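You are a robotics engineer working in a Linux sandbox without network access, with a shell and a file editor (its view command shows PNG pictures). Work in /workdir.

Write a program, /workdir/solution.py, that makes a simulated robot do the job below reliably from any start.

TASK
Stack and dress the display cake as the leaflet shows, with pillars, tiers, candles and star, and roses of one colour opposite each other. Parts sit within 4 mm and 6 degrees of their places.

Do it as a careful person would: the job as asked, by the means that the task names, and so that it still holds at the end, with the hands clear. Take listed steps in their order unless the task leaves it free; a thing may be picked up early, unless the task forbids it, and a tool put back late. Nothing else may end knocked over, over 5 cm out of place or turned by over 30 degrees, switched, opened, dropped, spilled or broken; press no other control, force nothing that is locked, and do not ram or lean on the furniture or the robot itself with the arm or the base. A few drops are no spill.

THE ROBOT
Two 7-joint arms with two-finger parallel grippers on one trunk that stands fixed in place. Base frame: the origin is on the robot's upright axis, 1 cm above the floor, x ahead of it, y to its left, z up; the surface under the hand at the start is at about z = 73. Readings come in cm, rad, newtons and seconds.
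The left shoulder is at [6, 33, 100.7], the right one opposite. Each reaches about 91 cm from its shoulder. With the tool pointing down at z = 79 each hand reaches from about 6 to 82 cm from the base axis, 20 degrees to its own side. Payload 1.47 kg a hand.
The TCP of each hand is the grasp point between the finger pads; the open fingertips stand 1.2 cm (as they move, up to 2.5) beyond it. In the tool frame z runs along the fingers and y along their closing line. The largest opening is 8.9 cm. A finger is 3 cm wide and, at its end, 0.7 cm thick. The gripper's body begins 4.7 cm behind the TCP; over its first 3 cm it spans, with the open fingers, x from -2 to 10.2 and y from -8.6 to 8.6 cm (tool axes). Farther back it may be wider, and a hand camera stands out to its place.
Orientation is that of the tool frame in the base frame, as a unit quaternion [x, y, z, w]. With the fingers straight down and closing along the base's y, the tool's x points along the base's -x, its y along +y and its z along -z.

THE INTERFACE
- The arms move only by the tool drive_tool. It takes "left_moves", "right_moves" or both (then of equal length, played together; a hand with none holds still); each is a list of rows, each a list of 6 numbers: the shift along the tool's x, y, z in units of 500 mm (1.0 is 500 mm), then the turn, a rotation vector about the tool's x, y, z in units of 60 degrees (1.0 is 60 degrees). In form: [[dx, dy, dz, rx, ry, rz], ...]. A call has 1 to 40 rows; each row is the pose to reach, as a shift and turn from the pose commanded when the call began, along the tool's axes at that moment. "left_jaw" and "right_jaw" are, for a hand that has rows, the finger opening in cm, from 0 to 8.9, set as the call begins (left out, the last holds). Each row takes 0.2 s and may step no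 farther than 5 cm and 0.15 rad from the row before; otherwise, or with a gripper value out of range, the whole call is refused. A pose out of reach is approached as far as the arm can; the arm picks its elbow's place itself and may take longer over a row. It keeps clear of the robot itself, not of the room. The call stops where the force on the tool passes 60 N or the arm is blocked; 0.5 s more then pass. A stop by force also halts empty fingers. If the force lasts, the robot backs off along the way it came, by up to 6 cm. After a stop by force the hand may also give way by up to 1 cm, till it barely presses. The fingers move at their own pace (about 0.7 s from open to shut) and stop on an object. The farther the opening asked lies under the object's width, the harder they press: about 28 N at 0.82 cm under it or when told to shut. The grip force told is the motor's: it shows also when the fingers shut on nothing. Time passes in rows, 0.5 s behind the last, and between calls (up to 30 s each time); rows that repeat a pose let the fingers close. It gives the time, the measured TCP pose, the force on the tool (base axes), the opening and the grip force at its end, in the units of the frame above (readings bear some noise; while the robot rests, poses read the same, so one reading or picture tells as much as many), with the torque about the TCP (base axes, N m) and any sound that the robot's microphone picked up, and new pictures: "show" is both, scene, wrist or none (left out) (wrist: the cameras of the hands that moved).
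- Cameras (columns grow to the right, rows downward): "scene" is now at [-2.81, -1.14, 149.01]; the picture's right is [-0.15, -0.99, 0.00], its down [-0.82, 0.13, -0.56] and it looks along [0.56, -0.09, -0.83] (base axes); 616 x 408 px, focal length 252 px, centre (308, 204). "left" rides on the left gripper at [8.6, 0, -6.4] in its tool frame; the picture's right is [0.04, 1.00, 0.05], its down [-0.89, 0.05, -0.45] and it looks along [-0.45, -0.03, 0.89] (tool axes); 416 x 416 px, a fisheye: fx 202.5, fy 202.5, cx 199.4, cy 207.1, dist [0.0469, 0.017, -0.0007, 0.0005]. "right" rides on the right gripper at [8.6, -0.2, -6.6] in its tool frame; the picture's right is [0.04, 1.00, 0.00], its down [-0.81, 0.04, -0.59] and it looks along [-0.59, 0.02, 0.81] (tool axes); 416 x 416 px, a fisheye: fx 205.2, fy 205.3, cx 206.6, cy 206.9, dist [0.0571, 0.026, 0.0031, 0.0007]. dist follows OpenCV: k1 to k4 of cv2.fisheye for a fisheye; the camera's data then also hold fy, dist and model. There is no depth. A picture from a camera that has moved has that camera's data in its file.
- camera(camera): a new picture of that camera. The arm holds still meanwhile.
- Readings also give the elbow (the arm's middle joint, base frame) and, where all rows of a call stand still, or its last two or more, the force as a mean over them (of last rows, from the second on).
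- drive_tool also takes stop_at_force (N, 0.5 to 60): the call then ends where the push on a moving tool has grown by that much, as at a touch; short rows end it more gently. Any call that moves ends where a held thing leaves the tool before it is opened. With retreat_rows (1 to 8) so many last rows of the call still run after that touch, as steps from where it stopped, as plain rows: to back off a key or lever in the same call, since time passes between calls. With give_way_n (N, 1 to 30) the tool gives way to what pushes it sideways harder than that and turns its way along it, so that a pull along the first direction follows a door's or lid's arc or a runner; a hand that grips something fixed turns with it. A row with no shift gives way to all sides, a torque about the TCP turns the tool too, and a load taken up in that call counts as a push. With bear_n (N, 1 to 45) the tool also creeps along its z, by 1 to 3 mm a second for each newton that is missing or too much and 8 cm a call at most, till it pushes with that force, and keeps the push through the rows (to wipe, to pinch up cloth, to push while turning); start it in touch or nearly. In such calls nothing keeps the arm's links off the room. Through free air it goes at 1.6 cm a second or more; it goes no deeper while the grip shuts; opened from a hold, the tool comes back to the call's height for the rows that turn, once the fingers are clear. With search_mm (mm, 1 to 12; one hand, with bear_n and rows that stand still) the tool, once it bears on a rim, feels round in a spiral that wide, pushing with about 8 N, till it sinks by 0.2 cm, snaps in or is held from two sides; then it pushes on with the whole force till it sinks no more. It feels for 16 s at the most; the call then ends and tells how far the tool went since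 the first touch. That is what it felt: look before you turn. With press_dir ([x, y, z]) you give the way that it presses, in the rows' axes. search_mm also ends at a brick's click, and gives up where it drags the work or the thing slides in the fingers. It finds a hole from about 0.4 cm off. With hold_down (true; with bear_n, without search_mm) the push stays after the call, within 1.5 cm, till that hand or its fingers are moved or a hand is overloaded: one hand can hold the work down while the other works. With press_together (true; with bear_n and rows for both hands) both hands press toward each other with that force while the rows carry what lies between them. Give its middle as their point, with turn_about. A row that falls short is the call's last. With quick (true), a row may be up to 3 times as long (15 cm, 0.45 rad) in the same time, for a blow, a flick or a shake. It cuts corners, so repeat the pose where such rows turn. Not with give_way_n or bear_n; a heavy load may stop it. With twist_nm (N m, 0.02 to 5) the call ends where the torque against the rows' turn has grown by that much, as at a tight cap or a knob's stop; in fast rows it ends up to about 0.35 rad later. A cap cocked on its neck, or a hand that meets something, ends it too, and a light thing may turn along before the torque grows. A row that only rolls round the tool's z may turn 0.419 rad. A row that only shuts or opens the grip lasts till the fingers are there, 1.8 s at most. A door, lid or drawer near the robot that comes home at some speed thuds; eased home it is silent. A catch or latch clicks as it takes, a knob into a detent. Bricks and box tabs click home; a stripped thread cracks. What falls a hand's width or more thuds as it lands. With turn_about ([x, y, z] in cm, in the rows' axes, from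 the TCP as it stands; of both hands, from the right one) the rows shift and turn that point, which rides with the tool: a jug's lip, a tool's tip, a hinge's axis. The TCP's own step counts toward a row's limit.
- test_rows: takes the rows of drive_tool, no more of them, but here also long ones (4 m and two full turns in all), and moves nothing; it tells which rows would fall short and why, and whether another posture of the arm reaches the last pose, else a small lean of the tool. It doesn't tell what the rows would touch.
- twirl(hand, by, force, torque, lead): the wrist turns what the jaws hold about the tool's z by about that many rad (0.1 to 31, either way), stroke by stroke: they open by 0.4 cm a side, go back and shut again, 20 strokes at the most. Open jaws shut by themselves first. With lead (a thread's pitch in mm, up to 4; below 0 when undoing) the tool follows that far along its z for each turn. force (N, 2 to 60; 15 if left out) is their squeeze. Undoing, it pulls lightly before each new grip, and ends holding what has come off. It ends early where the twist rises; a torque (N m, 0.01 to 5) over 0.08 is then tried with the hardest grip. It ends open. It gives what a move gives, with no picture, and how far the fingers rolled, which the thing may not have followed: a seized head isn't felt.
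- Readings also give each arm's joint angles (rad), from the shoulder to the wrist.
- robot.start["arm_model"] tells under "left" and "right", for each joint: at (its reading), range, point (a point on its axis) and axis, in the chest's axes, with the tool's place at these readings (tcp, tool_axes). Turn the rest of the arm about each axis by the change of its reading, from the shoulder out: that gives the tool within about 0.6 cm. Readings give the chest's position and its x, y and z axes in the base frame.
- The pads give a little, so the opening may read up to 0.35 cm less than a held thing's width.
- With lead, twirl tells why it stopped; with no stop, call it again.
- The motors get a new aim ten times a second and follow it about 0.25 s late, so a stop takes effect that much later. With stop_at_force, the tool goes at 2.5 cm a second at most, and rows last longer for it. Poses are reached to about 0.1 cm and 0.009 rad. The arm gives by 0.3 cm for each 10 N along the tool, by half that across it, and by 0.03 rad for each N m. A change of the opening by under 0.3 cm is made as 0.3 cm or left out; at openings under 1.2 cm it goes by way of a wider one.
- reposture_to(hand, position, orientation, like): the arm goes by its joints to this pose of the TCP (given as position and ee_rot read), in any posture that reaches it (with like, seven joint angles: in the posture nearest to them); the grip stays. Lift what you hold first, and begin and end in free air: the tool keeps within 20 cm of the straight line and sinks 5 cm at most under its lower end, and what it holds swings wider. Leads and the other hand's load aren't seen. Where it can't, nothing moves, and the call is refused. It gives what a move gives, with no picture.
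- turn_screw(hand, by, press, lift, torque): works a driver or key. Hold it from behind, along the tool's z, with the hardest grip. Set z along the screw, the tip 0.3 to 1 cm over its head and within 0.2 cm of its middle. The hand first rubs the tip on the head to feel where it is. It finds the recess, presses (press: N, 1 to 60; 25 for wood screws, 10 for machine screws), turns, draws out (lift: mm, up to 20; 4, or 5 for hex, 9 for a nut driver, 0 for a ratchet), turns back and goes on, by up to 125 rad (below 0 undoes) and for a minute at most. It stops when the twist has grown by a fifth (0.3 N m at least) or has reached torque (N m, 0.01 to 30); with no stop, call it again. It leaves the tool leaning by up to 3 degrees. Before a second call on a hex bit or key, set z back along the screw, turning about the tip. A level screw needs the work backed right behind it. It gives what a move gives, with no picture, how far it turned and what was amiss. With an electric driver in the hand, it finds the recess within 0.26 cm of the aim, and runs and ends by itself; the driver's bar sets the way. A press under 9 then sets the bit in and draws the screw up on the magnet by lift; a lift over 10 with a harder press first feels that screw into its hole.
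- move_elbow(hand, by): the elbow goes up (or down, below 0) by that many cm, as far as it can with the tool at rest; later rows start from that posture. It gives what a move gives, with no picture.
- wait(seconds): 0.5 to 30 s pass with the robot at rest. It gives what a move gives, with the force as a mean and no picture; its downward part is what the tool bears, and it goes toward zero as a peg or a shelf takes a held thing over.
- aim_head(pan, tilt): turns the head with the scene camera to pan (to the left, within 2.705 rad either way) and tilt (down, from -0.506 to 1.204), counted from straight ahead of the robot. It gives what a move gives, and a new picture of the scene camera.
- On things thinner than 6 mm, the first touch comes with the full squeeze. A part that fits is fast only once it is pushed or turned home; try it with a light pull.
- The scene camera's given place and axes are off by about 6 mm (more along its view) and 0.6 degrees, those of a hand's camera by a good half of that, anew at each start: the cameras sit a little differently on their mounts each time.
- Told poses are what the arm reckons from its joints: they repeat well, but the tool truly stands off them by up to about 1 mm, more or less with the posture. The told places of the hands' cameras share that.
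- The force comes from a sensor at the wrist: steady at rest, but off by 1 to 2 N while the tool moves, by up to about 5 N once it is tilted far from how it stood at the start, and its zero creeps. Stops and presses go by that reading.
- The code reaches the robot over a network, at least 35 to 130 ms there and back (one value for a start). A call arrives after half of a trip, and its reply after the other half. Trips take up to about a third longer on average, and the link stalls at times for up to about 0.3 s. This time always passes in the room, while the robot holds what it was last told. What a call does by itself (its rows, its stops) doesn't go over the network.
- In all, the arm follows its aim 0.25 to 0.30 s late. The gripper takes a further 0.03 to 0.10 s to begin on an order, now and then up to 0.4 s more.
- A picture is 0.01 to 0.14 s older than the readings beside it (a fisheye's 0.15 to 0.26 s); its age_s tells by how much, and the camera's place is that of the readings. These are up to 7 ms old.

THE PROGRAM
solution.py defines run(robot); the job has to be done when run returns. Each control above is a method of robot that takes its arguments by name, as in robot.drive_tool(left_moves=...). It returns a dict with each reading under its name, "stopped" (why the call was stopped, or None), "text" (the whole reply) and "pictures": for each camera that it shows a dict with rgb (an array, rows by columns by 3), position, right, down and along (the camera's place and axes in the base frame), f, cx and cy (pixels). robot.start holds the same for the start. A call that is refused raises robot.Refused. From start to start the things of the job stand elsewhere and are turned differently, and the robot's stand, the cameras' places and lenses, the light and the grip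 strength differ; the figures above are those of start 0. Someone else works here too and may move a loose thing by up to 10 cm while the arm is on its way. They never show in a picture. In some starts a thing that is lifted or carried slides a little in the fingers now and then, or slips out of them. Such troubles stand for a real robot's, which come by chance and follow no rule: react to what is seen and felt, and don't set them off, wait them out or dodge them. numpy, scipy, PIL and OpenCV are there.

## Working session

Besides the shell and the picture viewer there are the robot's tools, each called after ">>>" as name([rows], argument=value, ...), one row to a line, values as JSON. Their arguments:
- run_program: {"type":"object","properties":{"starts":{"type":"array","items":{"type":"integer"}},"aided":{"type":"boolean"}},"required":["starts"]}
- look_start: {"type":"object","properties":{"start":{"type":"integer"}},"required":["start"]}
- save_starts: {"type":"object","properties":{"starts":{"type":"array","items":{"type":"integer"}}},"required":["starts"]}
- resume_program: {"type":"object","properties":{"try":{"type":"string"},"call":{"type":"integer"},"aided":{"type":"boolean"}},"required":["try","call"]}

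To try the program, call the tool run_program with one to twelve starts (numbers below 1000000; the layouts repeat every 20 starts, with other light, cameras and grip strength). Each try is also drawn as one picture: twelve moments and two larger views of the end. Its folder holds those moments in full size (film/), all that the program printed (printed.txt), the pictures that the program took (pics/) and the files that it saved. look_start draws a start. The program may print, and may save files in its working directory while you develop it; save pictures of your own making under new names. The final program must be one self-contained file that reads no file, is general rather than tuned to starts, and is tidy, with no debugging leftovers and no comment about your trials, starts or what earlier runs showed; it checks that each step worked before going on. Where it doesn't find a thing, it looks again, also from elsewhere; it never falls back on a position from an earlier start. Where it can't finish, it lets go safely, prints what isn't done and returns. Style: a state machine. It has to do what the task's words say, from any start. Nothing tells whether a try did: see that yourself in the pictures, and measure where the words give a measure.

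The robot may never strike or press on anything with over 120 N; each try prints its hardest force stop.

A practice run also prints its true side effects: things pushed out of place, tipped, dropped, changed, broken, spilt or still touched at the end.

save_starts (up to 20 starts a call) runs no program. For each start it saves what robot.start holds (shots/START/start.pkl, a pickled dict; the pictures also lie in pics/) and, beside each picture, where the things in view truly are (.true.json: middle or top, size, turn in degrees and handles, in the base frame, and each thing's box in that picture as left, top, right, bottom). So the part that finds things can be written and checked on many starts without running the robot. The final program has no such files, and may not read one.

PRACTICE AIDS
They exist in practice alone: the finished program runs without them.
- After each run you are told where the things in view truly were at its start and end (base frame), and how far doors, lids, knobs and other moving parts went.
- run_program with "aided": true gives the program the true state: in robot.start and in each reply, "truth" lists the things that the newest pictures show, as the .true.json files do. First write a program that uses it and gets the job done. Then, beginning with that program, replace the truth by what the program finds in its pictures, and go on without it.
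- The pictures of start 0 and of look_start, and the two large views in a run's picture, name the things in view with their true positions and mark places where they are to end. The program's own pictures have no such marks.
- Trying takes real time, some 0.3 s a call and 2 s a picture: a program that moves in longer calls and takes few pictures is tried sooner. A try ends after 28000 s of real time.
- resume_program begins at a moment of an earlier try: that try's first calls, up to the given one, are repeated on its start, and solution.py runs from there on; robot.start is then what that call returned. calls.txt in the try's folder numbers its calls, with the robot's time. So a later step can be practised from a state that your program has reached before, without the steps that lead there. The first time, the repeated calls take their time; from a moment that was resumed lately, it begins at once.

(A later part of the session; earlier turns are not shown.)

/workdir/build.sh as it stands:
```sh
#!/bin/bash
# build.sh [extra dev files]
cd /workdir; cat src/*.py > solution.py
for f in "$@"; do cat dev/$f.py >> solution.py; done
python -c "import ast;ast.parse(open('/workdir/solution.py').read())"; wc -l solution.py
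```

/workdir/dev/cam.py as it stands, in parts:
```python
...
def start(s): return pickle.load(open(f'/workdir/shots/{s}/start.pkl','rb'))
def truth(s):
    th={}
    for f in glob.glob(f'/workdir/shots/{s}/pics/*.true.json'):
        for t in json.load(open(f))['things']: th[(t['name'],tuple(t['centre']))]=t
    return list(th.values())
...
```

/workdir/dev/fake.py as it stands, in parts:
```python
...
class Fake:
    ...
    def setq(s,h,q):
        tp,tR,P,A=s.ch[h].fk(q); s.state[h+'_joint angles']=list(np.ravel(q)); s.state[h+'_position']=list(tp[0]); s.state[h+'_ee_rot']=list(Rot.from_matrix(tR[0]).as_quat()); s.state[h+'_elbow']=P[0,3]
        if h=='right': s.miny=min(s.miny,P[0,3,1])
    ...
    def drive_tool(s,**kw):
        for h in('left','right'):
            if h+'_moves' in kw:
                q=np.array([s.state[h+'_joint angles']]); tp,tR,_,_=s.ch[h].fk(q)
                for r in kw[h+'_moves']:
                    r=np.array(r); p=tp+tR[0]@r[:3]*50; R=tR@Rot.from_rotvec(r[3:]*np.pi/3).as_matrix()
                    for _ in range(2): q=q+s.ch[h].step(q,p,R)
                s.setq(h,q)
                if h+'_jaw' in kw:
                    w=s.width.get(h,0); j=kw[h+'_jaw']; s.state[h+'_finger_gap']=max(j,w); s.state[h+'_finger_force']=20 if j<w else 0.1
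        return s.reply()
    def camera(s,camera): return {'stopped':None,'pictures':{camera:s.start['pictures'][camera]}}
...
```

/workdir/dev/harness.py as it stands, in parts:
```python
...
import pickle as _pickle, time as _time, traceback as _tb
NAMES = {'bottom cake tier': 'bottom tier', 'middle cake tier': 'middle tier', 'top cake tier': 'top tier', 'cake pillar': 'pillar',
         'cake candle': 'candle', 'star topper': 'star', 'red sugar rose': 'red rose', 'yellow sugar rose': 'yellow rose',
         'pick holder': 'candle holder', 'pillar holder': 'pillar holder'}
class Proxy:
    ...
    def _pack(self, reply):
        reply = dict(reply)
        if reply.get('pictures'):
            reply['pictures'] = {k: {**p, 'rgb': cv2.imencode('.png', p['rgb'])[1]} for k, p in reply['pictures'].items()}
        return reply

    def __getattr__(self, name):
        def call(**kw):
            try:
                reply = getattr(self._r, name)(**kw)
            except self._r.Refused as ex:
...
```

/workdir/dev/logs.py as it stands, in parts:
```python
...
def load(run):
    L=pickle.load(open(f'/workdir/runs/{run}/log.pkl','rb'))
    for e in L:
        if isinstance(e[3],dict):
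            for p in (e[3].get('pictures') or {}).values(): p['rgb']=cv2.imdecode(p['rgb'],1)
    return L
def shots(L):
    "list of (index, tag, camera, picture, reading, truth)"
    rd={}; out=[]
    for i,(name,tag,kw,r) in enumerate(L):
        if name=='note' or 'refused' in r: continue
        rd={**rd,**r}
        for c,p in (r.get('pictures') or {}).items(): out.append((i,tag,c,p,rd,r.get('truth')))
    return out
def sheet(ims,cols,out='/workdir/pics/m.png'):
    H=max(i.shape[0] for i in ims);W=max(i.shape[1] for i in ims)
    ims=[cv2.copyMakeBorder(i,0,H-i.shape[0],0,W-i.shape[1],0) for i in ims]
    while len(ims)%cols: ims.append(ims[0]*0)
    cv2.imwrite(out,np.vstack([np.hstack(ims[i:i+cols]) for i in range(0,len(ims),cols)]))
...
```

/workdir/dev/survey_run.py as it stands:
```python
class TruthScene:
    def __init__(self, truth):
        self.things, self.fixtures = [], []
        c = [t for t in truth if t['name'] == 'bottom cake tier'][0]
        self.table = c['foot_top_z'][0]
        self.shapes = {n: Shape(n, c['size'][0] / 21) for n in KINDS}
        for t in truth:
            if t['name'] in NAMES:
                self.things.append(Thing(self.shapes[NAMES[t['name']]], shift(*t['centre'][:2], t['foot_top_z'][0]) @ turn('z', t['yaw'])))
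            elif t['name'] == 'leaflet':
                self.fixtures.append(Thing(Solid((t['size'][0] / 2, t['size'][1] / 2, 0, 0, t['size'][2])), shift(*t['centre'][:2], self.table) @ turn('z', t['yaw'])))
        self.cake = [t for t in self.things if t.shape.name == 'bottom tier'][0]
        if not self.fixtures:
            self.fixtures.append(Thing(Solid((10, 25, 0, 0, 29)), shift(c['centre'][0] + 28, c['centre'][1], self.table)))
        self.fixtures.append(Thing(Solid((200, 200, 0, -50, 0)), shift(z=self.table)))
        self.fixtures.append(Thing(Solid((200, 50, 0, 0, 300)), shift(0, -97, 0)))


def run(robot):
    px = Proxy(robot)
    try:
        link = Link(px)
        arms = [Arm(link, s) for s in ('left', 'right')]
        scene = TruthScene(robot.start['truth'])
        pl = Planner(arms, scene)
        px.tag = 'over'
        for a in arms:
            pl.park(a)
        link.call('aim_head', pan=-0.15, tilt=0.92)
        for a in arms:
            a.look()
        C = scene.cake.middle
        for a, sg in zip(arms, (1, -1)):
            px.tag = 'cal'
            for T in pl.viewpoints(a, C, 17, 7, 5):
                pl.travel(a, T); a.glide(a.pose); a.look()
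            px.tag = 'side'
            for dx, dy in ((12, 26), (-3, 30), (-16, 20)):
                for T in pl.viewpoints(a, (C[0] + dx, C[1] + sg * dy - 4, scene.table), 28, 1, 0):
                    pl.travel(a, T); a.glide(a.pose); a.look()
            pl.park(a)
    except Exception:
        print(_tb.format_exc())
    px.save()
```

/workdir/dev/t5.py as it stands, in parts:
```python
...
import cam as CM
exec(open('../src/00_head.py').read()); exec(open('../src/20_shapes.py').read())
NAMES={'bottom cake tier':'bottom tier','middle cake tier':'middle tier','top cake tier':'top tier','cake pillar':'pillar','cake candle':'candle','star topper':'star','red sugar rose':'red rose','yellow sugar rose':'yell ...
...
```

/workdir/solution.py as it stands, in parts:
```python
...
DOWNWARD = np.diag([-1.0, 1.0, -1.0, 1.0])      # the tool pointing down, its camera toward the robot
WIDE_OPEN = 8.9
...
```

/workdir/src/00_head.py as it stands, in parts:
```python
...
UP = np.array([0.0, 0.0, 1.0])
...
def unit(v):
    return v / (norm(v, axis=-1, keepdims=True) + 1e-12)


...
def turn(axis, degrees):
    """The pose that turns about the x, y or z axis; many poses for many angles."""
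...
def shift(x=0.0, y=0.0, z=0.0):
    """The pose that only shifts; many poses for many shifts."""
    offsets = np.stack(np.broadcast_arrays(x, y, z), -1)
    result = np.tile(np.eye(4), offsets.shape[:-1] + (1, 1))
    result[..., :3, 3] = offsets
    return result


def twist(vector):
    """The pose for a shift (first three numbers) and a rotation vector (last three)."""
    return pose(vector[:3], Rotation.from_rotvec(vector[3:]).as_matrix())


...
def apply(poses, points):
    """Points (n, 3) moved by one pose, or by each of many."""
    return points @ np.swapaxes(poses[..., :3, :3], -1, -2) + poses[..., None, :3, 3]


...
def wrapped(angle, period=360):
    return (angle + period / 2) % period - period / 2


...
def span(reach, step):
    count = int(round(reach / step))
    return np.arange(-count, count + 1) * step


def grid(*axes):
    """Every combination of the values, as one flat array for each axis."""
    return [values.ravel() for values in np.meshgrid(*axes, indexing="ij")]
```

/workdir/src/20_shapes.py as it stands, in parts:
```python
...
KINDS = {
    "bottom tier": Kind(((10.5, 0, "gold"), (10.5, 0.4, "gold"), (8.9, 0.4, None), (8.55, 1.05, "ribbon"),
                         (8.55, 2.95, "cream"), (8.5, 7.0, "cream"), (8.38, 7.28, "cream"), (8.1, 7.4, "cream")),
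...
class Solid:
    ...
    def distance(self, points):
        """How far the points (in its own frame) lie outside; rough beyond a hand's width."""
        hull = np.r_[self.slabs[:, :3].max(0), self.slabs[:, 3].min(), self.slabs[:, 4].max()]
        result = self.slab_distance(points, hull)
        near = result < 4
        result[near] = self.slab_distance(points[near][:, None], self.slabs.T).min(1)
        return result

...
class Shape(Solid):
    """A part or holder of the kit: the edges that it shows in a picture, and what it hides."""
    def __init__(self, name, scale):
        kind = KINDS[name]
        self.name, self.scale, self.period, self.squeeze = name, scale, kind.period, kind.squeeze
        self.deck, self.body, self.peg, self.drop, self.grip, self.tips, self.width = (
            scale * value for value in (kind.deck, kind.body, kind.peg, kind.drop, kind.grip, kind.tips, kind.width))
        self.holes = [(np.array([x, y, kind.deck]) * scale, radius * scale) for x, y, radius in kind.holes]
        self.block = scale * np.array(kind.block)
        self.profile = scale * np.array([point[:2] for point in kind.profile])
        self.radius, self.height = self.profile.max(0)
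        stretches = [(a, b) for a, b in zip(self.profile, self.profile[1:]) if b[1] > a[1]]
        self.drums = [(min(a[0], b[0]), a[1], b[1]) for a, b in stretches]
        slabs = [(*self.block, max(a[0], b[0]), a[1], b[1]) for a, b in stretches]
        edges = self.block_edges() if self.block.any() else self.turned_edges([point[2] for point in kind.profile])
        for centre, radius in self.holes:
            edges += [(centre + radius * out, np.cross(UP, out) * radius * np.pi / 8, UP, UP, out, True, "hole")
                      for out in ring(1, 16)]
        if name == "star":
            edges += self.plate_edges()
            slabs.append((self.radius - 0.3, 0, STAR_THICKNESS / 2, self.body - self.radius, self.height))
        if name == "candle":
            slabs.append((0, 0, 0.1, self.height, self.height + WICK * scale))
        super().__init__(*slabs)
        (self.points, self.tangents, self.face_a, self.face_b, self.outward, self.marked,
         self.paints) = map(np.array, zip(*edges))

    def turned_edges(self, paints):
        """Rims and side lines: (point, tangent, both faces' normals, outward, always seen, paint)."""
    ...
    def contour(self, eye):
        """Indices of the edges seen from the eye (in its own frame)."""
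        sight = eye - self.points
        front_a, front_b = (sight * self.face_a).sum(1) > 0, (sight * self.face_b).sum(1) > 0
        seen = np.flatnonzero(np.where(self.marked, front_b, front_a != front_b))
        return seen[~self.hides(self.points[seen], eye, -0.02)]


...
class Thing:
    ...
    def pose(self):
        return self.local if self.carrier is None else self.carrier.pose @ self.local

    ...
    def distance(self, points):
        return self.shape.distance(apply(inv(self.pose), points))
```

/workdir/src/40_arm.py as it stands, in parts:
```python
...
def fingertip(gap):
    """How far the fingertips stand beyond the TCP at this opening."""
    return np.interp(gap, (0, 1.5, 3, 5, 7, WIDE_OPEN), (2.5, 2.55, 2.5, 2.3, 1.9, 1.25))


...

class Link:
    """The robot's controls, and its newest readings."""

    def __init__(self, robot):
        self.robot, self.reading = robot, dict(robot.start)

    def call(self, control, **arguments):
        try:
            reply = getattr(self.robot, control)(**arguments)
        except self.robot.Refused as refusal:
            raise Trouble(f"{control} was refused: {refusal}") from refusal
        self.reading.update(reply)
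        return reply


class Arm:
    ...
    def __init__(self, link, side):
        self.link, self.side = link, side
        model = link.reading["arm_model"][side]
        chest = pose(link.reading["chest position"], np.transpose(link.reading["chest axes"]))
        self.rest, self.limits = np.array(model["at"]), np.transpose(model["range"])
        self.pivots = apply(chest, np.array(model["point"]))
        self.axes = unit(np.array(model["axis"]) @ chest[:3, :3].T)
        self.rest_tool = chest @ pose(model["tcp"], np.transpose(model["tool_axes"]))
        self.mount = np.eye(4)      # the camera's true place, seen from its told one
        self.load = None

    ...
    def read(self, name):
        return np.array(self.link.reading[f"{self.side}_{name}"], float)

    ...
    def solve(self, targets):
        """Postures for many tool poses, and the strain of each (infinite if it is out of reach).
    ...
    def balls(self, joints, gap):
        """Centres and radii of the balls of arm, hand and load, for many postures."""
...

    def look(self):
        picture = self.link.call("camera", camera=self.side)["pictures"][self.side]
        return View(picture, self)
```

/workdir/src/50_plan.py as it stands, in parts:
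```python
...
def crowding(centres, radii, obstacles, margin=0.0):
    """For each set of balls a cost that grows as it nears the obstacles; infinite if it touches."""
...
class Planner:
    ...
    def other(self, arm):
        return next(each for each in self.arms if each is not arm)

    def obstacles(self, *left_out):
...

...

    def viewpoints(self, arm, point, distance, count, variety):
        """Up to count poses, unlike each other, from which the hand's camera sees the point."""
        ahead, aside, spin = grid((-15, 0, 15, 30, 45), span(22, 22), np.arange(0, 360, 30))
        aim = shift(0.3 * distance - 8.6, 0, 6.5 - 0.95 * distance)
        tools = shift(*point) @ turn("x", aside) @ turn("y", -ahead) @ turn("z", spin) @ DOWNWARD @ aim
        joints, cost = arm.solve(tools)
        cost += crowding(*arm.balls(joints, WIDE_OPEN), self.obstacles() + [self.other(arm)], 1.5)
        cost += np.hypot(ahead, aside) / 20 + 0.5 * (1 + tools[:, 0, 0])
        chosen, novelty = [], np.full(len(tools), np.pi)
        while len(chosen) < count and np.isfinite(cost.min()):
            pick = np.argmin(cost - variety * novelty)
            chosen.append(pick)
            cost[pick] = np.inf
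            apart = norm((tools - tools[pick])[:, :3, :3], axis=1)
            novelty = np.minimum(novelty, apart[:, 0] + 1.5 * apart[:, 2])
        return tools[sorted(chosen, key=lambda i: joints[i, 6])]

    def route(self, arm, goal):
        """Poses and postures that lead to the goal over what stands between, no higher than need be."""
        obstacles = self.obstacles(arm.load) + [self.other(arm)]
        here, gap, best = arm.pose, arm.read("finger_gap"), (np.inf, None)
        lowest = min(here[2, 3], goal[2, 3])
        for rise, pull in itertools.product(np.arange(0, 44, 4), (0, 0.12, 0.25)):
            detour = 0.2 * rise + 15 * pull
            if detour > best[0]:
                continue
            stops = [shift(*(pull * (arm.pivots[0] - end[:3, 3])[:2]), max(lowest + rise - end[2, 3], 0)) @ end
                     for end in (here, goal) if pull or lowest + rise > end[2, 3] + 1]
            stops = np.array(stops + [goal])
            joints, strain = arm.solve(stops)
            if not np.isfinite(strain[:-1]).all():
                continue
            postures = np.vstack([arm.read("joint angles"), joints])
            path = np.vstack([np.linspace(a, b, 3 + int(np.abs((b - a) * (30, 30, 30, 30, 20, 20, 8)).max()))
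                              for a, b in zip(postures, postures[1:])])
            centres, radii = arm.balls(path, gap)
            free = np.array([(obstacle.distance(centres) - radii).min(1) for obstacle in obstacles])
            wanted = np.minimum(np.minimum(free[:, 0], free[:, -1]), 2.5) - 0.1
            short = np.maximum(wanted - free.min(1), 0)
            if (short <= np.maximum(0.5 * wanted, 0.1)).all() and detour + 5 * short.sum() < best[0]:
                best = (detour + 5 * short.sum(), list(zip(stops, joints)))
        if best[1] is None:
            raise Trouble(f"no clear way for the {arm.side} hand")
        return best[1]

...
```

View /workdir/pics/m.png

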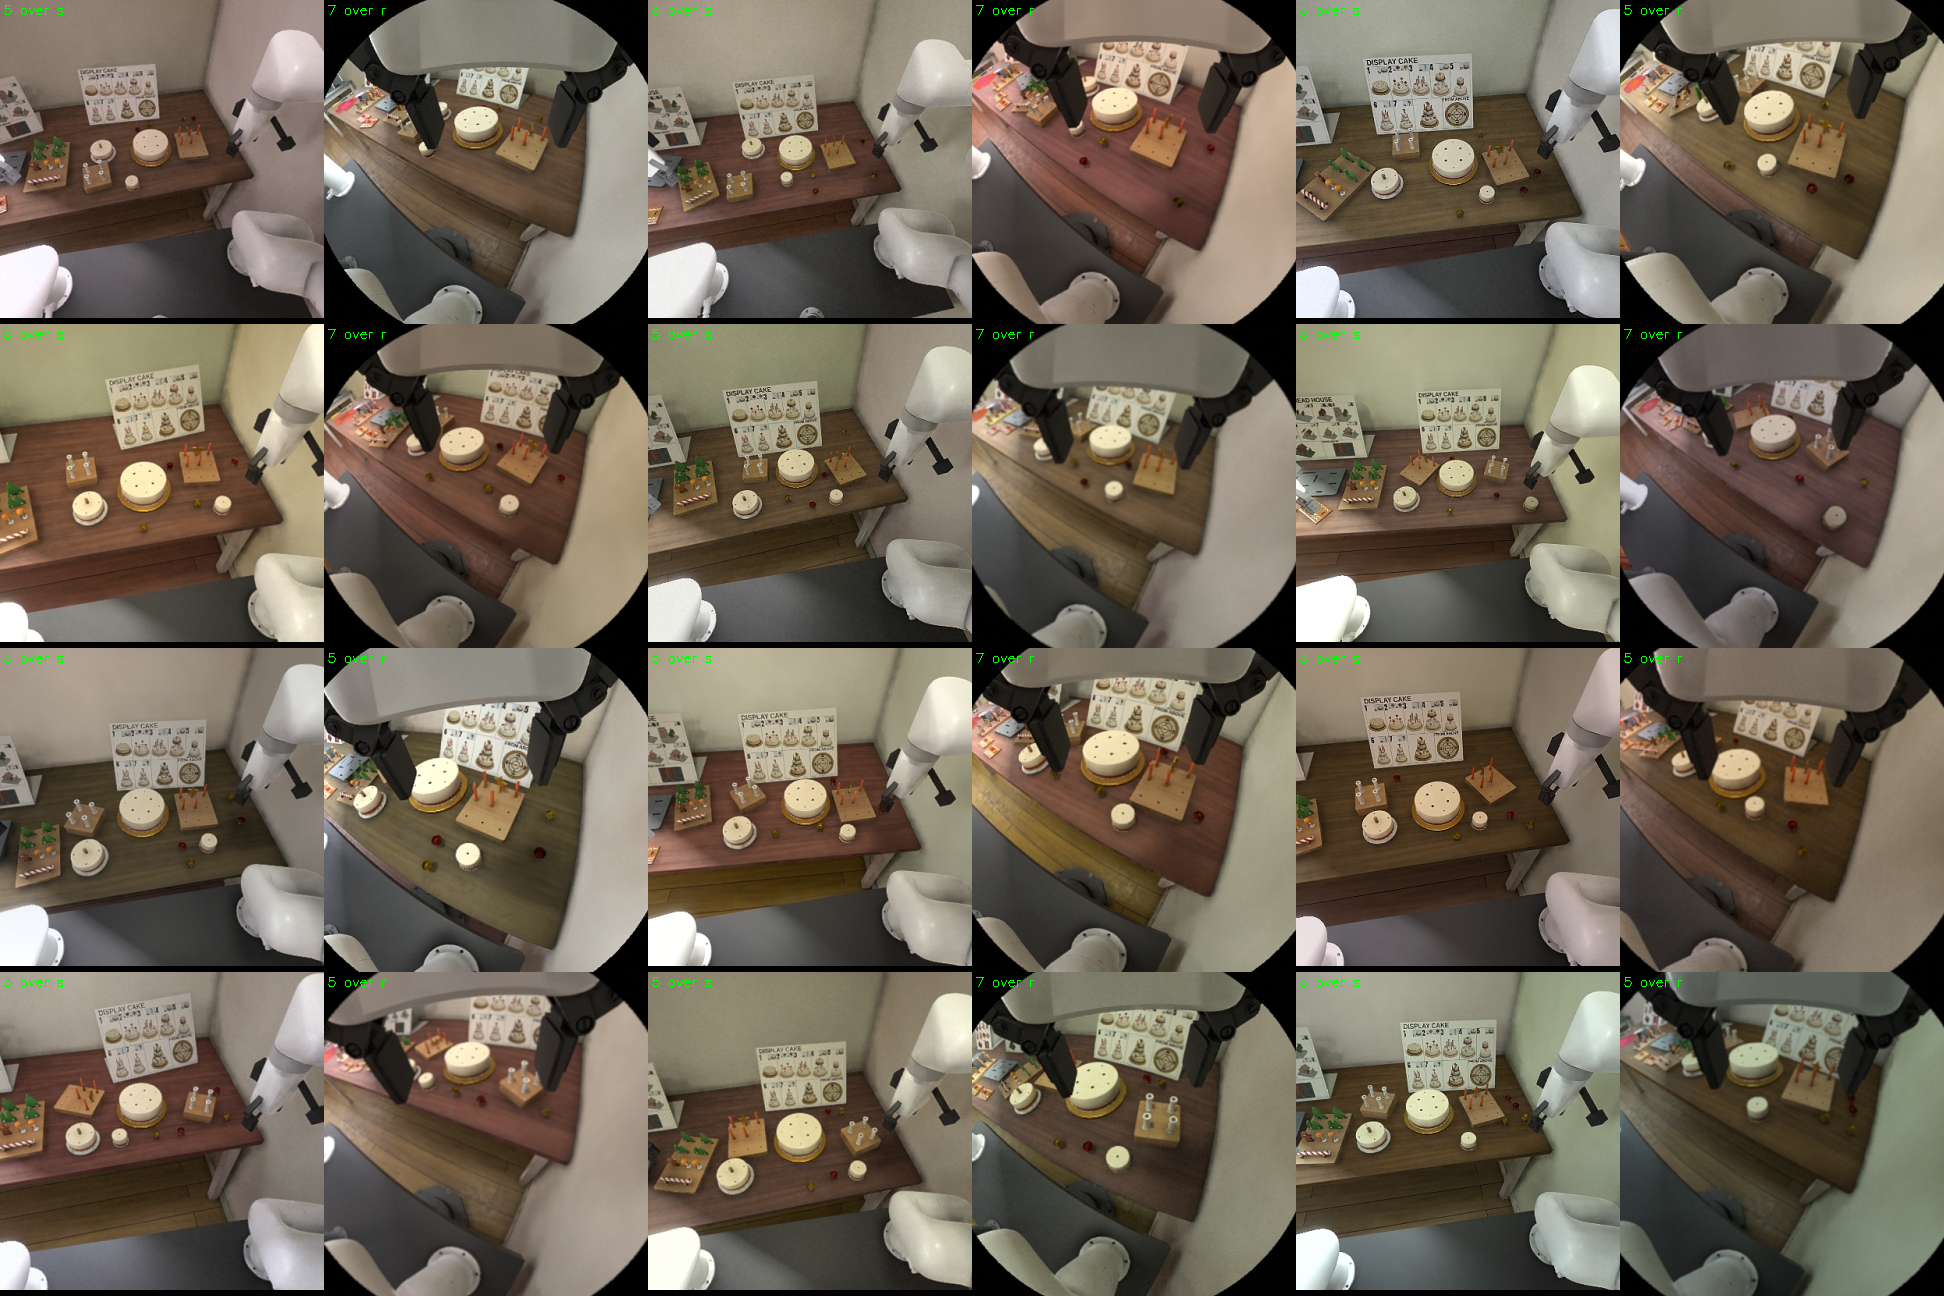

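```bash
cd /workdir/src && cat > 10_camera.py <<'E'
# ----------------------------------------------------------------------------------- cameras

# Each paint's hue and its tolerance, then the strengths of colour over which it fades in and out.
PAINTS = {
    "cream": (70, 60, -1, 0, 0.45, 0.65),
    "white": (0, 999, -1, 0, 0.25, 0.45),
    "wood": (55, 25, 0.25, 0.4, 0.9, 1.2),
    "gold": (70, 20, 0.6, 0.95, 8, 9),
    "wax": (40, 22, 0.6, 0.9, 8, 9),
    "ribbon": (30, 30, 0.4, 0.7, 8, 9),
    "red": (0, 22, 0.6, 1.0, 8, 9),
    "yellow": (80, 20, 0.6, 1.1, 8, 9),
    "hole": (0, 999, -1, 0, 8, 9),
}


@dataclass
class Camera:
    """What is learnt about a camera: its true place as seen from its told one, and its colour cast."""
    name: str
    mount: np.ndarray
    gains: np.ndarray


class View:
    """One picture, with the means to look up points of the room in it."""

    def __init__(self, picture, camera):
        self.camera = camera
        self.told = pose(picture["position"], np.stack([picture[axis] for axis in ("right", "down", "along")], 1))
        self.focal = np.array([picture["f"], picture.get("fy", picture["f"])])
        self.centre = np.array([picture["cx"], picture["cy"]]) - 0.5
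        self.fisheye = picture.get("dist")
        self.rgb = picture["rgb"].astype(np.float32) / 255
        self.usable = np.pad(np.ones(np.subtract(self.rgb.shape[:2], 6), np.uint8), 3)
        if self.fisheye is not None:
            rows, columns = np.indices(self.usable.shape)
            self.usable[np.hypot(columns - columns.mean(), rows - rows.mean()) > 0.54 * len(rows)] = 0

    @property
    def frame(self):
        return self.told @ self.camera.mount

    @property
    def eye(self):
        return self.frame[:3, 3]

    def project(self, points):
        local = (points - self.eye) @ self.frame[:3, :3]
        if self.fisheye is None:
            return self.centre + self.focal * local[..., :2] / np.maximum(local[..., 2:], 1e-3)
        angle = np.arctan2(np.hypot(local[..., :1], local[..., 1:2]), local[..., 2:])
        bent = angle * np.polyval([*self.fisheye[::-1], 1], angle ** 2)
        return self.centre + self.focal * bent * unit(local[..., :2])

    def cover(self, points):
        """Mark what lies behind the hull of these points as hidden."""
        cv2.fillConvexPoly(self.usable, cv2.convexHull(self.project(points).round().astype(np.int32)), 0)

    def shows(self, pixels):
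        columns, rows = np.moveaxis(np.clip(pixels + 0.5, 0, np.array(self.usable.shape[::-1]) - 1).astype(int), -1, 0)
        return self.usable[rows, columns] > 0

    def sample(self, pixels):
        """The colours, with the cast taken out, at pixels (rows, columns, 2)."""
        colours = cv2.remap(self.rgb, pixels.astype(np.float32), None, cv2.INTER_CUBIC)
        return np.maximum(colours, 0) * self.camera.gains.astype(np.float32)


def likeness(colours, paint):
    """How much each colour looks like the paint (a row of PAINTS), from 0 to 1."""
    red, green, blue = np.moveaxis(np.log(colours + 0.02), -1, 0)
    hue, tolerance, faint, full, rich, garish = paint
    strength = np.hypot(red - green, green - blue)
    off = wrapped(np.degrees(np.arctan2(green - blue, red - green)) - hue) * np.minimum(strength / 0.25, 1)
    within = np.minimum((strength - faint) / (full - faint), (garish - strength) / (garish - rich)).clip(0, 1)
    return within * np.exp(-(off / tolerance) ** 4)


E
python - <<'E'
s=open('40_arm.py').read()
s=s.replace('''        self.mount = np.eye(4)      # the camera's true place, seen from its told one
''','''        self.camera = Camera(side, np.eye(4), np.ones(3))
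''')
a=s.index('    def look(self)')
s=s[:a]+'''    def cover(self, view):
        """Mark what this hand hides in a view."""
        for hull in hand_hulls(self.read("finger_gap")):
            view.cover(apply(self.pose, hull))
        return view

    def look(self):
        return self.cover(self.link.look(self.camera))


'''
s=s.replace('''        return reply

''','''        return reply

    def look(self, camera):
        return View(self.call("camera", camera=camera.name)["pictures"][camera.name], camera)

''')
s=s.replace('''class Link:''','''def hand_hulls(gap):
    """Convex sets of points (tool frame) that between them cover the gripper."""
    tip, inner = fingertip(gap), gap / 2
    finger = [((-1.7, 1.7), (inner - 0.12, inner + 1.0), (tip - 1, tip + 0.2)),
              ((-1.7, 1.7), (inner - 0.12, inner + 1.7), (tip - 4.2, tip - 0.6)),
              ((-1.8, 1.8), (inner, inner + 3.0), (tip - 6.5, tip - 3.2)),
              ((-1.8, 1.8), (0.5 + 0.2 * gap, 5.6 + 0.35 * gap), (-8, tip - 5.4))]
    boxes = [np.stack(grid(*(np.linspace(*ends, 5) for ends in box)), 1)
             for box in finger + [((-2.8, 3.2), (-5.6, 5.6), (-8, -4.4))]]
    return boxes + [box * (1, -1, 1) for box in boxes[:-1]]


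class Link:''')
open('40_arm.py','w').write(s)
s=open('20_shapes.py').read()
s=s.replace('''         self.paints) = map(np.array, zip(*edges))
''','''         paints) = map(np.array, zip(*edges))
        self.paints, self.on_hole = np.array([PAINTS[paint] for paint in paints]), paints == "hole"
''')
s=s.replace('''        return self.shape.distance(apply(inv(self.pose), points))
''','''        return self.shape.distance(apply(inv(self.pose), points))

    def hides(self, points, eye):
        """Which of the points it hides from the eye."""
        shape, inward = self.shape, inv(self.pose)
        points, (eye,) = apply(inward, points), apply(inward, eye[None])
        hidden = norm(np.cross(unit(points - eye), UP * shape.height / 2 - eye), axis=1) < np.hypot(
            shape.radius, shape.height / 2) + 0.2
        if hidden.any():
            hidden[hidden] = shape.hides(points[hidden], eye, 0.12)
        return hidden
''')
open('20_shapes.py','w').write(s)
E
cat > 25_fit.py <<'E'
# -------------------------------------------------------------------- matching shapes to views

class Outline:
    """The edges of a shape that one view shows, were the shape near a given pose."""

    def __init__(self, shape, where, view, blockers):
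        eye, = apply(inv(where), view.eye[None])
        seen = shape.contour(eye)
        seen = seen[view.shows(view.project(apply(where, shape.points[seen])))]
        for blocker in blockers:
            seen = seen[~blocker.hides(apply(where, shape.points[seen]), view.eye)]
        self.view, self.points, self.on_hole = view, shape.points[seen], shape.on_hole[seen]
        self.paints = shape.paints[seen].T
        across = np.cross(shape.tangents[seen], unit(self.points - eye))
        self.pixel = norm(self.points - eye, axis=1) / view.focal[0]
        self.weights = norm(across, axis=1) / self.pixel * np.where(self.on_hole, 3, 1)
        self.outward = unit(across) * np.sign((across * shape.outward[seen]).sum(1, keepdims=True))

    def support(self, poses, slack=0.0):
        """For each pose, the length of outline with the right paint inside and another colour outside."""
        step = self.outward * np.maximum(slack, 1.5 * self.pixel)[:, None]
        inner, outer = (self.view.sample(self.view.project(apply(poses, self.points + side * step))) for side in (-1, 1))
        change = np.log((outer + 0.04) / (inner + 0.04))
        contrast = np.where(self.on_hole, np.maximum(change.mean(2), 0) / 0.4, norm(change, axis=2) / 0.25)
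        return (likeness(inner, self.paints) * (1 - np.exp(-contrast ** 2))) @ self.weights

    def match(self, where, reach):
        """Look across each edge, up to reach pixels away, for where the picture has it."""
        pixels = self.view.project(apply(where, self.points))
        self.normals = unit(self.view.project(apply(where, self.points + 0.01 * self.outward)) - pixels)
        steps = span(reach + 2, 0.5)
        trace = self.view.sample(pixels[:, None] + steps[:, None] * self.normals[:, None])
        change = np.gradient(trace, axis=1)
        slope = np.where(self.on_hole[:, None], np.maximum(change.sum(2), 0), norm(change, axis=2))
        before, here, after = slope[:, 3:-5], slope[:, 4:-4], slope[:, 5:-3]
        clear = here / (here + 0.06 * (trace[:, 4:-4].mean(2) + 0.1))
        merit = clear * (0.15 + likeness(trace[:, 1:-7], self.paints[..., None])) * (here >= np.maximum(before, after))
        best = np.arange(len(pixels)), np.argmax(merit * np.exp(-0.7 * (steps[4:-4] / reach) ** 2), 1)
        offset = steps[4:-4] + 0.25 * (after - before) / np.maximum(2 * here - before - after, 1e-6)
        self.found = pixels + offset[best].clip(-reach, reach)[:, None] * self.normals
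        self.trust = self.weights * merit[best] ** 2

    def misfit(self, where):
        """How far the edges lie from where they were matched, with outliers counting little."""
        error = ((self.view.project(apply(where, self.points)) - self.found) * self.normals).sum(1)
        return np.sign(error) * np.sqrt(0.5 * self.trust * np.log1p((error / 0.8) ** 2))


def outlines(shape, where, views, blockers):
    every = (Outline(shape, where, view, blockers) for view in views)
    return [outline for outline in every if outline.weights.sum() > 10]


def agreement(shape, poses, views, blockers, slack=0.0):
    """For each of some like poses, the share of the shape's outline that the views bear out."""
    seen = outlines(shape, poses[len(poses) // 2], views, blockers)
    total = sum(outline.weights.sum() for outline in seen) + 10
    return sum((outline.support(poses, slack) for outline in seen), np.zeros(len(poses))) / total


def scan(shape, poses, views, blockers, slack):
    return poses[np.argmax(agreement(shape, poses, views, blockers, slack))]


def fit(shape, where, views, blockers, freedom, pivot=None):
    """Move the shape until its outline lies on the pictures' edges.

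    Freedom is how far it may plausibly shift (cm) and turn (rad) in the axes of the pivot.
    """
    pivot = where if pivot is None else pivot
    rest, amounts = inv(pivot) @ where, np.zeros(6)

    def moved(trial):
        return pivot @ twist(trial * freedom) @ rest

    def errors(trial):
        place = moved(trial)
        return np.concatenate([trial] + [outline.misfit(place) for outline in seen])

    for reach in (4, 2.5, 1.5):
        seen = outlines(shape, moved(amounts), views, blockers)
        for outline in seen:
            outline.match(moved(amounts), reach)
        amounts = least_squares(errors, amounts, method="lm", xtol=1e-3, ftol=1e-3).x
    return moved(amounts)


E
cd ../dev && cat > lab.py <<'E'
import glob, sys, time
import logs
exec(''.join(open(f).read() for f in sorted(glob.glob('/workdir/src/*.py'))))
exec(open('/workdir/dev/harness.py').read())
np.set_printoptions(precision=2,suppress=True,linewidth=170)
def get(run):
    L=logs.load(run); cams={c:Camera(c,np.eye(4),np.ones(3)) for c in('scene','left','right')}; V=[]
    for i,tag,c,p,rd,tr in logs.shots(L):
        v=View(p,cams[c]); v.i,v.tag,v.rd,v.truth=i,tag,rd,tr
        v.tools={h:pose(rd[h+'_position'],Rotation.from_quat(rd[h+'_ee_rot']).as_matrix()) for h in('left','right')}
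        if c!='scene':
            v.tool=v.tools[c]
            for hull in hand_hulls(rd[c+'_finger_gap']): v.cover(apply(v.tool,hull))
        V.append(v)
    for e in L:
        if e[0]=='note' and e[2]=='cams':
            for c,(m,g) in e[3]['v'].items(): cams[c].mount,cams[c].gains=m,g
    return L,V,cams
def truths(V):
    th={}
    for v in V:
        for t in v.truth or []:
            if t['name'] in NAMES: th[(t['name'],round(t['centre'][0]/2),round(t['centre'][1]/2))]=t
    return list(th.values())
def tpose(t): return shift(*t['centre'][:2],t['foot_top_z'][0])@turn('z',t['yaw'])
def overlay(v,items,size=400,blockers=(),crop=True,gam=0.7,mask=False):
    uv=[v.project(apply(P,Outline(sh,P,v,[b for b in blockers if norm(b.pose-P)>1e-6]).points)) for sh,P in items]; uv=np.vstack(uv) if uv else np.zeros((0,2))
    if crop and len(uv): m=(uv.max(0)+uv.min(0))/2; w=(uv.max(0)-uv.min(0)).max()*.58+6
    else: m=np.array(v.rgb.shape[1::-1])/2; w=208
    k=size/2/w*(1 if v.fisheye is None else -1)
    src=v.rgb*v.camera.gains
    if mask: src=src+(1-v.usable[...,None])*np.array([0,0,.25])
    im=cv2.warpAffine(src[...,::-1].astype(np.float32),np.array([[k,0,size/2-k*m[0]],[0,k,size/2-k*m[1]]]),(size,size),flags=cv2.INTER_CUBIC)
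    im=(255*im.clip(0,1)**gam).astype(np.uint8)
    for p in size/2+k*(uv-m):
        x,y=np.round(p).astype(int)
        if 0<=x<size and 0<=y<size: im[y:y+2,x:x+2]=(0,255,0)
    cv2.putText(im,f'{v.i} {v.tag}',(3,12),0,0.4,(0,255,255),1)
    return im
SURV=['007_start0']+[f'008_start{i}' for i in range(1,13)]+['007_start18']
E
cat > t6.py <<'E'
from lab import *
import pickle
out={}
for run in SURV:
    L,V,cams=get(run); T=truths(V); c=[t for t in T if t['name']=='bottom cake tier'][0]; s=c['size'][0]/21
    sh=Shape('bottom tier',s); P=tpose(c); t0=time.time(); line=run[4:]
    res={}
    for h in('left','right'):
        seen=[]
        for v in V:
            if v.tag=='cal' and v.camera.name==h:
                Q=fit(sh,scan(sh,shift(*grid(span(.6,.2),span(.6,.2)))@P,[v],[],0),[v],[],np.array([.5,.5,.5,.01,.01,.03]),P@shift(z=sh.deck))
                o=Outline(sh,Q,v,[]); o.match(Q,1.5); o.trust*=o.on_hole; seen.append(o)
        def place(x): return P@shift(x[0],x[1],x[2]+sh.deck)@turn('z',x[3])@np.diag([1+x[4]]*3+[1])@shift(z=-sh.deck)
        def err(x):
            cams[h].mount=twist(x[5:]); return np.concatenate([o.misfit(place(x)) for o in seen])
        for off in (0.5,0):
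            for o in seen: o.view.centre+=off
            r=least_squares(err,np.zeros(11),method='lm')
            for o in seen: o.view.centre-=off
            line+=f' | {r.cost:.0f}'
        err(r.x); res[h]=r.x
        line+=f' {r.x[:4]} {r.x[4]*100:.2f}% m{r.x[5:8]}'
    print(line,round(time.time()-t0,1)); out[run]=({h:cams[h].mount for h in('left','right')},res)
pickle.dump(out,open('cals.pkl','wb'))
L,V,cams=get(SURV[3]); ims=[overlay(v,[],crop=False,mask=True) for v in V if v.tag=='cal'][5:9]
L,V,cams=get(SURV[7]); ims+=[overlay(v,[],crop=False,mask=True) for v in V if v.tag=='cal'][5:9]
logs.sheet(ims,4)
E
python t6.py
```

```text
start0 | 99 | 98 [-0.05  0.05  0.08 -0.34] 23.19% m[-0.26  0.63 -3.63] | 89 | 89 [-0.09  0.03  0.03 -0.47] 5.61% m[-0.01  0.31 -0.77] 0.6
start1 | 187 | 187 [ 0.02 -0.11  0.02 -0.13] 5.67% m[-0.32  0.1  -0.69] | 55 | 55 [ 0.02 -0.03  0.09 -0.35] 20.78% m[ 0.34  1.14 -3.06] 0.6
start2 | 87 | 86 [-0.01 -0.07  0.   -0.51] 29.37% m[-0.5   1.87 -5.05] | 83 | 83 [-0.01 -0.06  0.03 -0.65] 2.13% m[ 0.15 -0.26 -0.46] 0.6
start3 | 75 | 75 [ 0.05 -0.    0.02  0.26] 13.30% m[ 0.26  0.64 -3.01] | 70 | 70 [-0.13 -0.12 -0.    0.39] 18.77% m[ 0.19  0.27 -3.75] 0.6
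start4 | 214 | 213 [-0.05 -0.02 -0.03  0.04] 12.44% m[-0.42  0.4  -2.28] | 89 | 89 [-0.09  0.04 -0.06  0.07] 24.46% m[ 0.11  0.23 -3.96] 0.6
start5 | 80 | 80 [ 0.03 -0.01 -0.   -0.05] 5.09% m[-0.25 -0.07 -0.3 ] | 249 | 249 [ 0.05  0.06  0.04 -0.06] 28.14% m[-0.67  1.18 -4.59] 0.6
start6 | 94 | 94 [ 0.   -0.02  0.15 -0.45] 32.37% m[ 0.02  1.46 -5.58] | 132 | 132 [-0.05  0.04  0.05 -0.32] 14.19% m[-0.02 -0.02 -3.27] 0.7
start7 | 111 | 110 [ 0.01 -0.    0.06 -0.3 ] -20.77% m[ 0.31 -0.34  3.42] | 145 | 145 [-0.21 -0.01  0.01 -0.36] 44.95% m[ 0.22  2.16 -6.86] 0.6
start8 | 77 | 77 [ 0.12 -0.07 -0.13 -0.19] 19.00% m[ 0.39  1.   -3.9 ] | 108 | 107 [ 0.06 -0.04 -0.02 -0.11] -8.48% m[ 0.02 -0.34  1.75] 0.6
start9 | 91 | 90 [-0.01 -0.02  0.08  0.08] 9.91% m[ 0.15  0.4  -2.14] | 192 | 193 [ 0.1  -0.18  0.03 -0.26] 120.41% m[ -0.52   5.63 -20.48] 0.7
start10 | 58 | 57 [ 0.14 -0.   -0.07 -0.13] 13.05% m[-0.13  0.43 -1.67] | 299 | 299 [-0.06 -0.02  0.11  0.12] 18.31% m[-0.28  0.73 -2.78] 0.7
start11 | 191 | 191 [-0.1   0.    0.   -0.15] 28.88% m[-0.59  1.04 -4.13] | 64 | 64 [ 0.03  0.02 -0.01 -0.06] -1.05% m[-0.16 -0.19 -0.18] 0.6
start12 | 80 | 80 [0.   0.04 0.02 0.35] 31.85% m[ 0.25  1.9  -5.25] | 214 | 213 [0.11 0.06 0.04 0.17] 5.43% m[ 0.19 -0.3  -1.18] 0.6
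start18 | 214 | 213 [0.04 0.06 0.04 0.09] 26.63% m[ 0.05  0.8  -4.45] | 65 | 65 [ 0.08 -0.01  0.1   0.03] 31.34% m[ 0.25  0.5  -5.18] 0.7
```

View /workdir/pics/m.png

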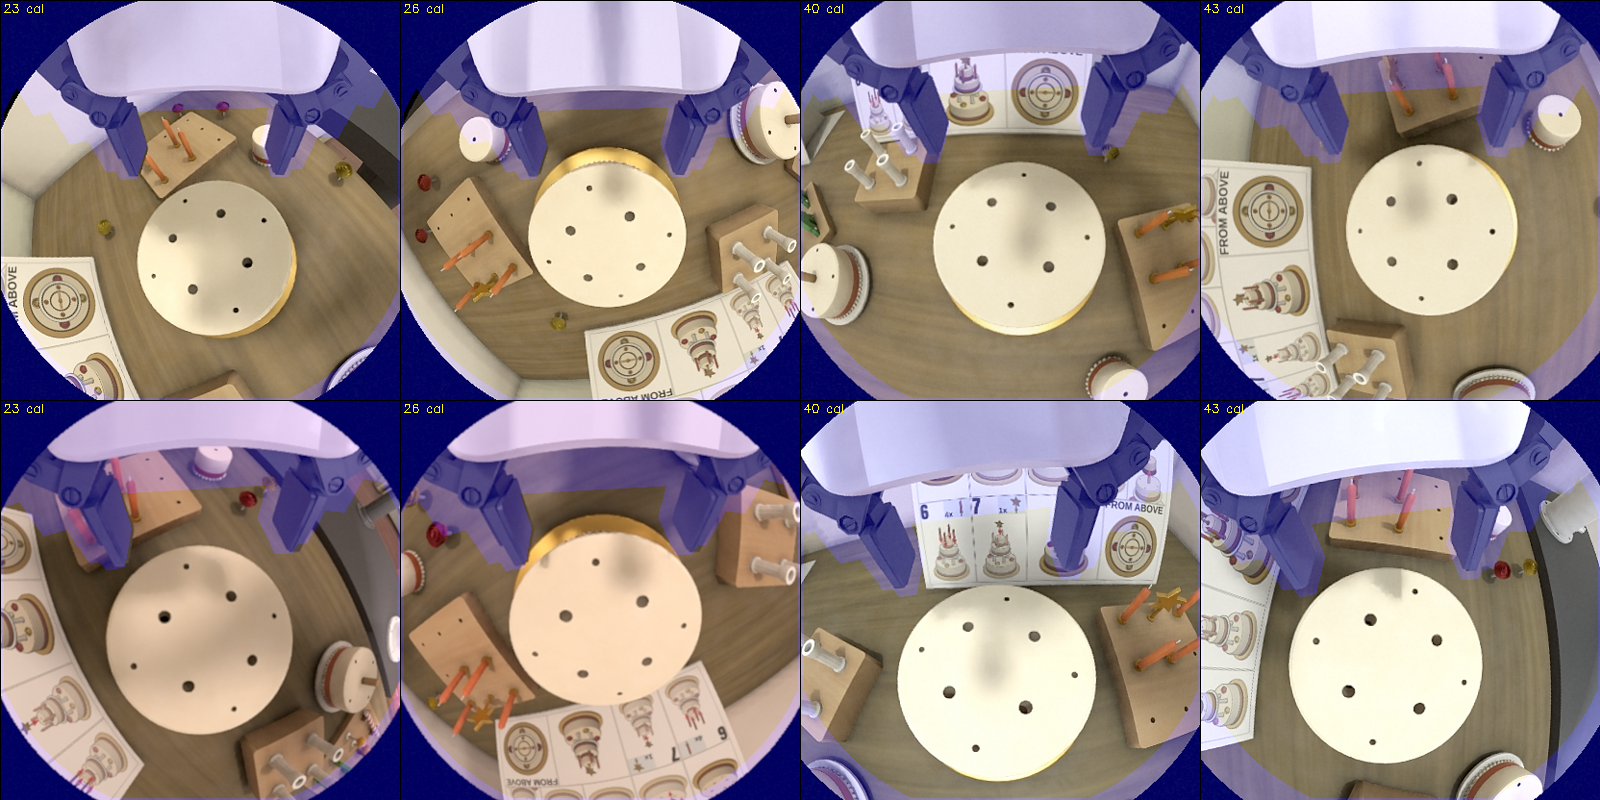

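```bash
cd /workdir/src && python - <<'E'
s=open('50_plan.py').read()
a=s.index('    def viewpoints'); b=s.index('    def route')
s=s[:a]+'''    def viewpoints(self, arm, point, aims):
        """Tool poses, turned unlike each other, that have the point at these places in the tool frame."""
        ahead, aside, spin = grid((-15, 0, 15, 30, 45), span(22, 22), np.arange(0, 360, 30))
        turned = shift(*point) @ turn("x", aside) @ turn("y", -ahead) @ turn("z", spin) @ DOWNWARD
        chosen, novelty = [], np.full(len(turned), 3.0)
        for aim in aims:
            tools = turned @ inv(shift(*aim))
            joints, cost = arm.solve(tools)
            cost += crowding(*arm.balls(joints, WIDE_OPEN), self.obstacles() + [self.other(arm)], 1.5)
            cost += np.hypot(ahead, aside) / 20 + 0.5 * tools[:, 0, 0] - 5 * novelty
            pick = np.argmin(cost)
            if np.isfinite(cost[pick]):
                chosen.append((joints[pick, 6], tools[pick]))
                novelty = np.minimum(novelty, norm(turned - turned[pick], axis=1) @ (1, 0, 1.5, 0))
        return [tool for _, tool in sorted(chosen, key=lambda choice: choice[0])]

'''+s[b:]
open('50_plan.py','w').write(s)
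s=open('40_arm.py').read()
s=s.replace("[((-2.8, 3.2), (-5.6, 5.6), (-8, -4.4))]","[((-2.6, 2.6), (-5.4, 5.4), (-8, -4.7))]")
s=s.replace("(0.5 + 0.2 * gap, 5.6 + 0.35 * gap), (-8, tip - 5.4))]","(0.5 + 0.35 * gap, 5.4 + 0.35 * gap), (-8, tip - 5.9))]")
open('40_arm.py','w').write(s)
s=open('10_camera.py').read()
s=s.replace("0.54 * len(rows)","0.55 * len(rows)")
open('10_camera.py','w').write(s)
s=open('../dev/survey_run.py').read()
s=s.replace("pl.viewpoints(a, C, 17, 7, 5)","pl.viewpoints(a, C, ((3, 0, 5.5), (7, 6, 10), (3, 0, 8), (7, -6, 10), (-1, 0, 16), (12, 0, 14), (2, 0, 7)))")
s=s.replace("scene.table), 28, 1, 0)","scene.table), [(1, 0, 20)])")
open('../dev/survey_run.py','w').write(s)
E
cd ..; ./build.sh harness survey_run; cd dev; python - <<'E'
import sys,time; sys.path.insert(0,'..')
import solution as S, cam, fake
for i in range(20):
    f=fake.Fake(cam.start(i),cam.truth(i)); S.run(f); print(i,f.n,end='; ')
E
sed -i "s/if v.tag=='cal' and v.camera.name==h:/if v.camera.name==h and v.tag in('cal','side','') and Outline(sh,P,v,[]).on_hole.sum()>90:/" t6.py; sed -i '/^L,V,cams/d;/^logs.sheet/d' t6.py; python t6.py
```

```text
941 solution.py
0 50; 1 52; 2 51; 3 49; 4 55; 5 53; 6 50; 7 62; 8 55; 9 50; 10 48; 11 51; 12 46; 13 52; 14 51; 15 54; 16 52; 17 48; 18 50; 19 52; start0 | 116 | 116 [-0.04  0.04  0.06 -0.44] 0.15% m[-0.12  0.03  0.16] | 97 | 97 [-0.09  0.03  0.03 -0.42] -0.20% m[ 0.   -0.    0.16] 0.7
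start1 | 197 | 197 [ 0.02 -0.1   0.01 -0.06] -0.02% m[-0.36 -0.11  0.22] | 66 | 66 [ 0.03 -0.02  0.07 -0.11] 0.38% m[0.13 0.09 0.21] 0.7
start2 | 106 | 105 [ 0.   -0.06  0.   -0.42] -0.53% m[-0.17  0.36 -0.11] | 94 | 95 [-0.01 -0.06  0.03 -0.47] 0.51% m[ 0.11 -0.31 -0.2 ] 0.7
start3 | 82 | 82 [ 0.04 -0.    0.02  0.09] -0.24% m[ 0.25  0.12 -0.63] | 70 | 70 [-0.13 -0.12 -0.    0.39] 18.77% m[ 0.19  0.27 -3.75] 0.6
start4 | 229 | 229 [-0.04 -0.02 -0.02 -0.12] -0.50% m[-0.29  0.12 -0.04] | 102 | 102 [-0.07  0.03 -0.06 -0.07] -0.08% m[ 0.03 -0.53  0.15] 0.7
start5 | 87 | 86 [ 0.03 -0.02  0.    0.08] -0.55% m[-0.25 -0.2   0.64] | 249 | 249 [ 0.05  0.06  0.04 -0.06] 28.14% m[-0.67  1.18 -4.59] 0.7
start6 | 103 | 103 [ 0.   -0.01  0.11 -0.49] 0.25% m[-0.14  0.24 -0.25] | 142 | 142 [-0.04  0.03  0.05 -0.47] 0.19% m[-0.03 -0.43 -0.81] 0.7
start7 | 128 | 128 [ 0.02  0.    0.08 -0.3 ] -0.52% m[0.43 0.3  0.12] | 145 | 145 [-0.21 -0.01  0.01 -0.36] 44.90% m[ 0.23  2.16 -6.85] 0.7
start8 | 87 | 87 [ 0.1  -0.05 -0.12 -0.12] -0.16% m[ 0.29  0.08 -0.65] | 119 | 118 [ 0.06 -0.04 -0.02 -0.11] -0.65% m[-0.03 -0.09  0.43] 0.7
start9 | 94 | 93 [-0.   -0.02  0.07  0.09] 0.66% m[ 0.19  0.11 -0.56] | 226 | 227 [ 0.04 -0.1   0.01 -0.09] 0.69% m[ 0.3   0.02 -0.25] 0.7
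start10 | 62 | 61 [ 0.12 -0.   -0.07 -0.23] -0.02% m[-0.14 -0.02  0.43] | 309 | 309 [-0.06 -0.01  0.08  0.05] 0.15% m[-0.25  0.1   0.14] 0.8
start11 | 225 | 224 [-0.08 -0.    0.    0.1 ] 0.04% m[-0.27 -0.35  0.46] | 69 | 69 [ 0.03  0.02 -0.01 -0.04] 0.03% m[-0.15 -0.16 -0.36] 0.7
start12 | 103 | 102 [-0.    0.02  0.02  0.35] -0.02% m[ 0.38  0.25 -0.05] | 218 | 218 [0.11 0.06 0.04 0.15] -0.17% m[ 0.19 -0.48 -0.22] 0.7
start18 | 232 | 232 [ 0.03  0.05  0.04 -0.13] 0.02% m[-0.29  0.12  0.12] | 65 | 65 [ 0.08 -0.01  0.1   0.03] 31.34% m[ 0.25  0.5  -5.18] 0.7
```

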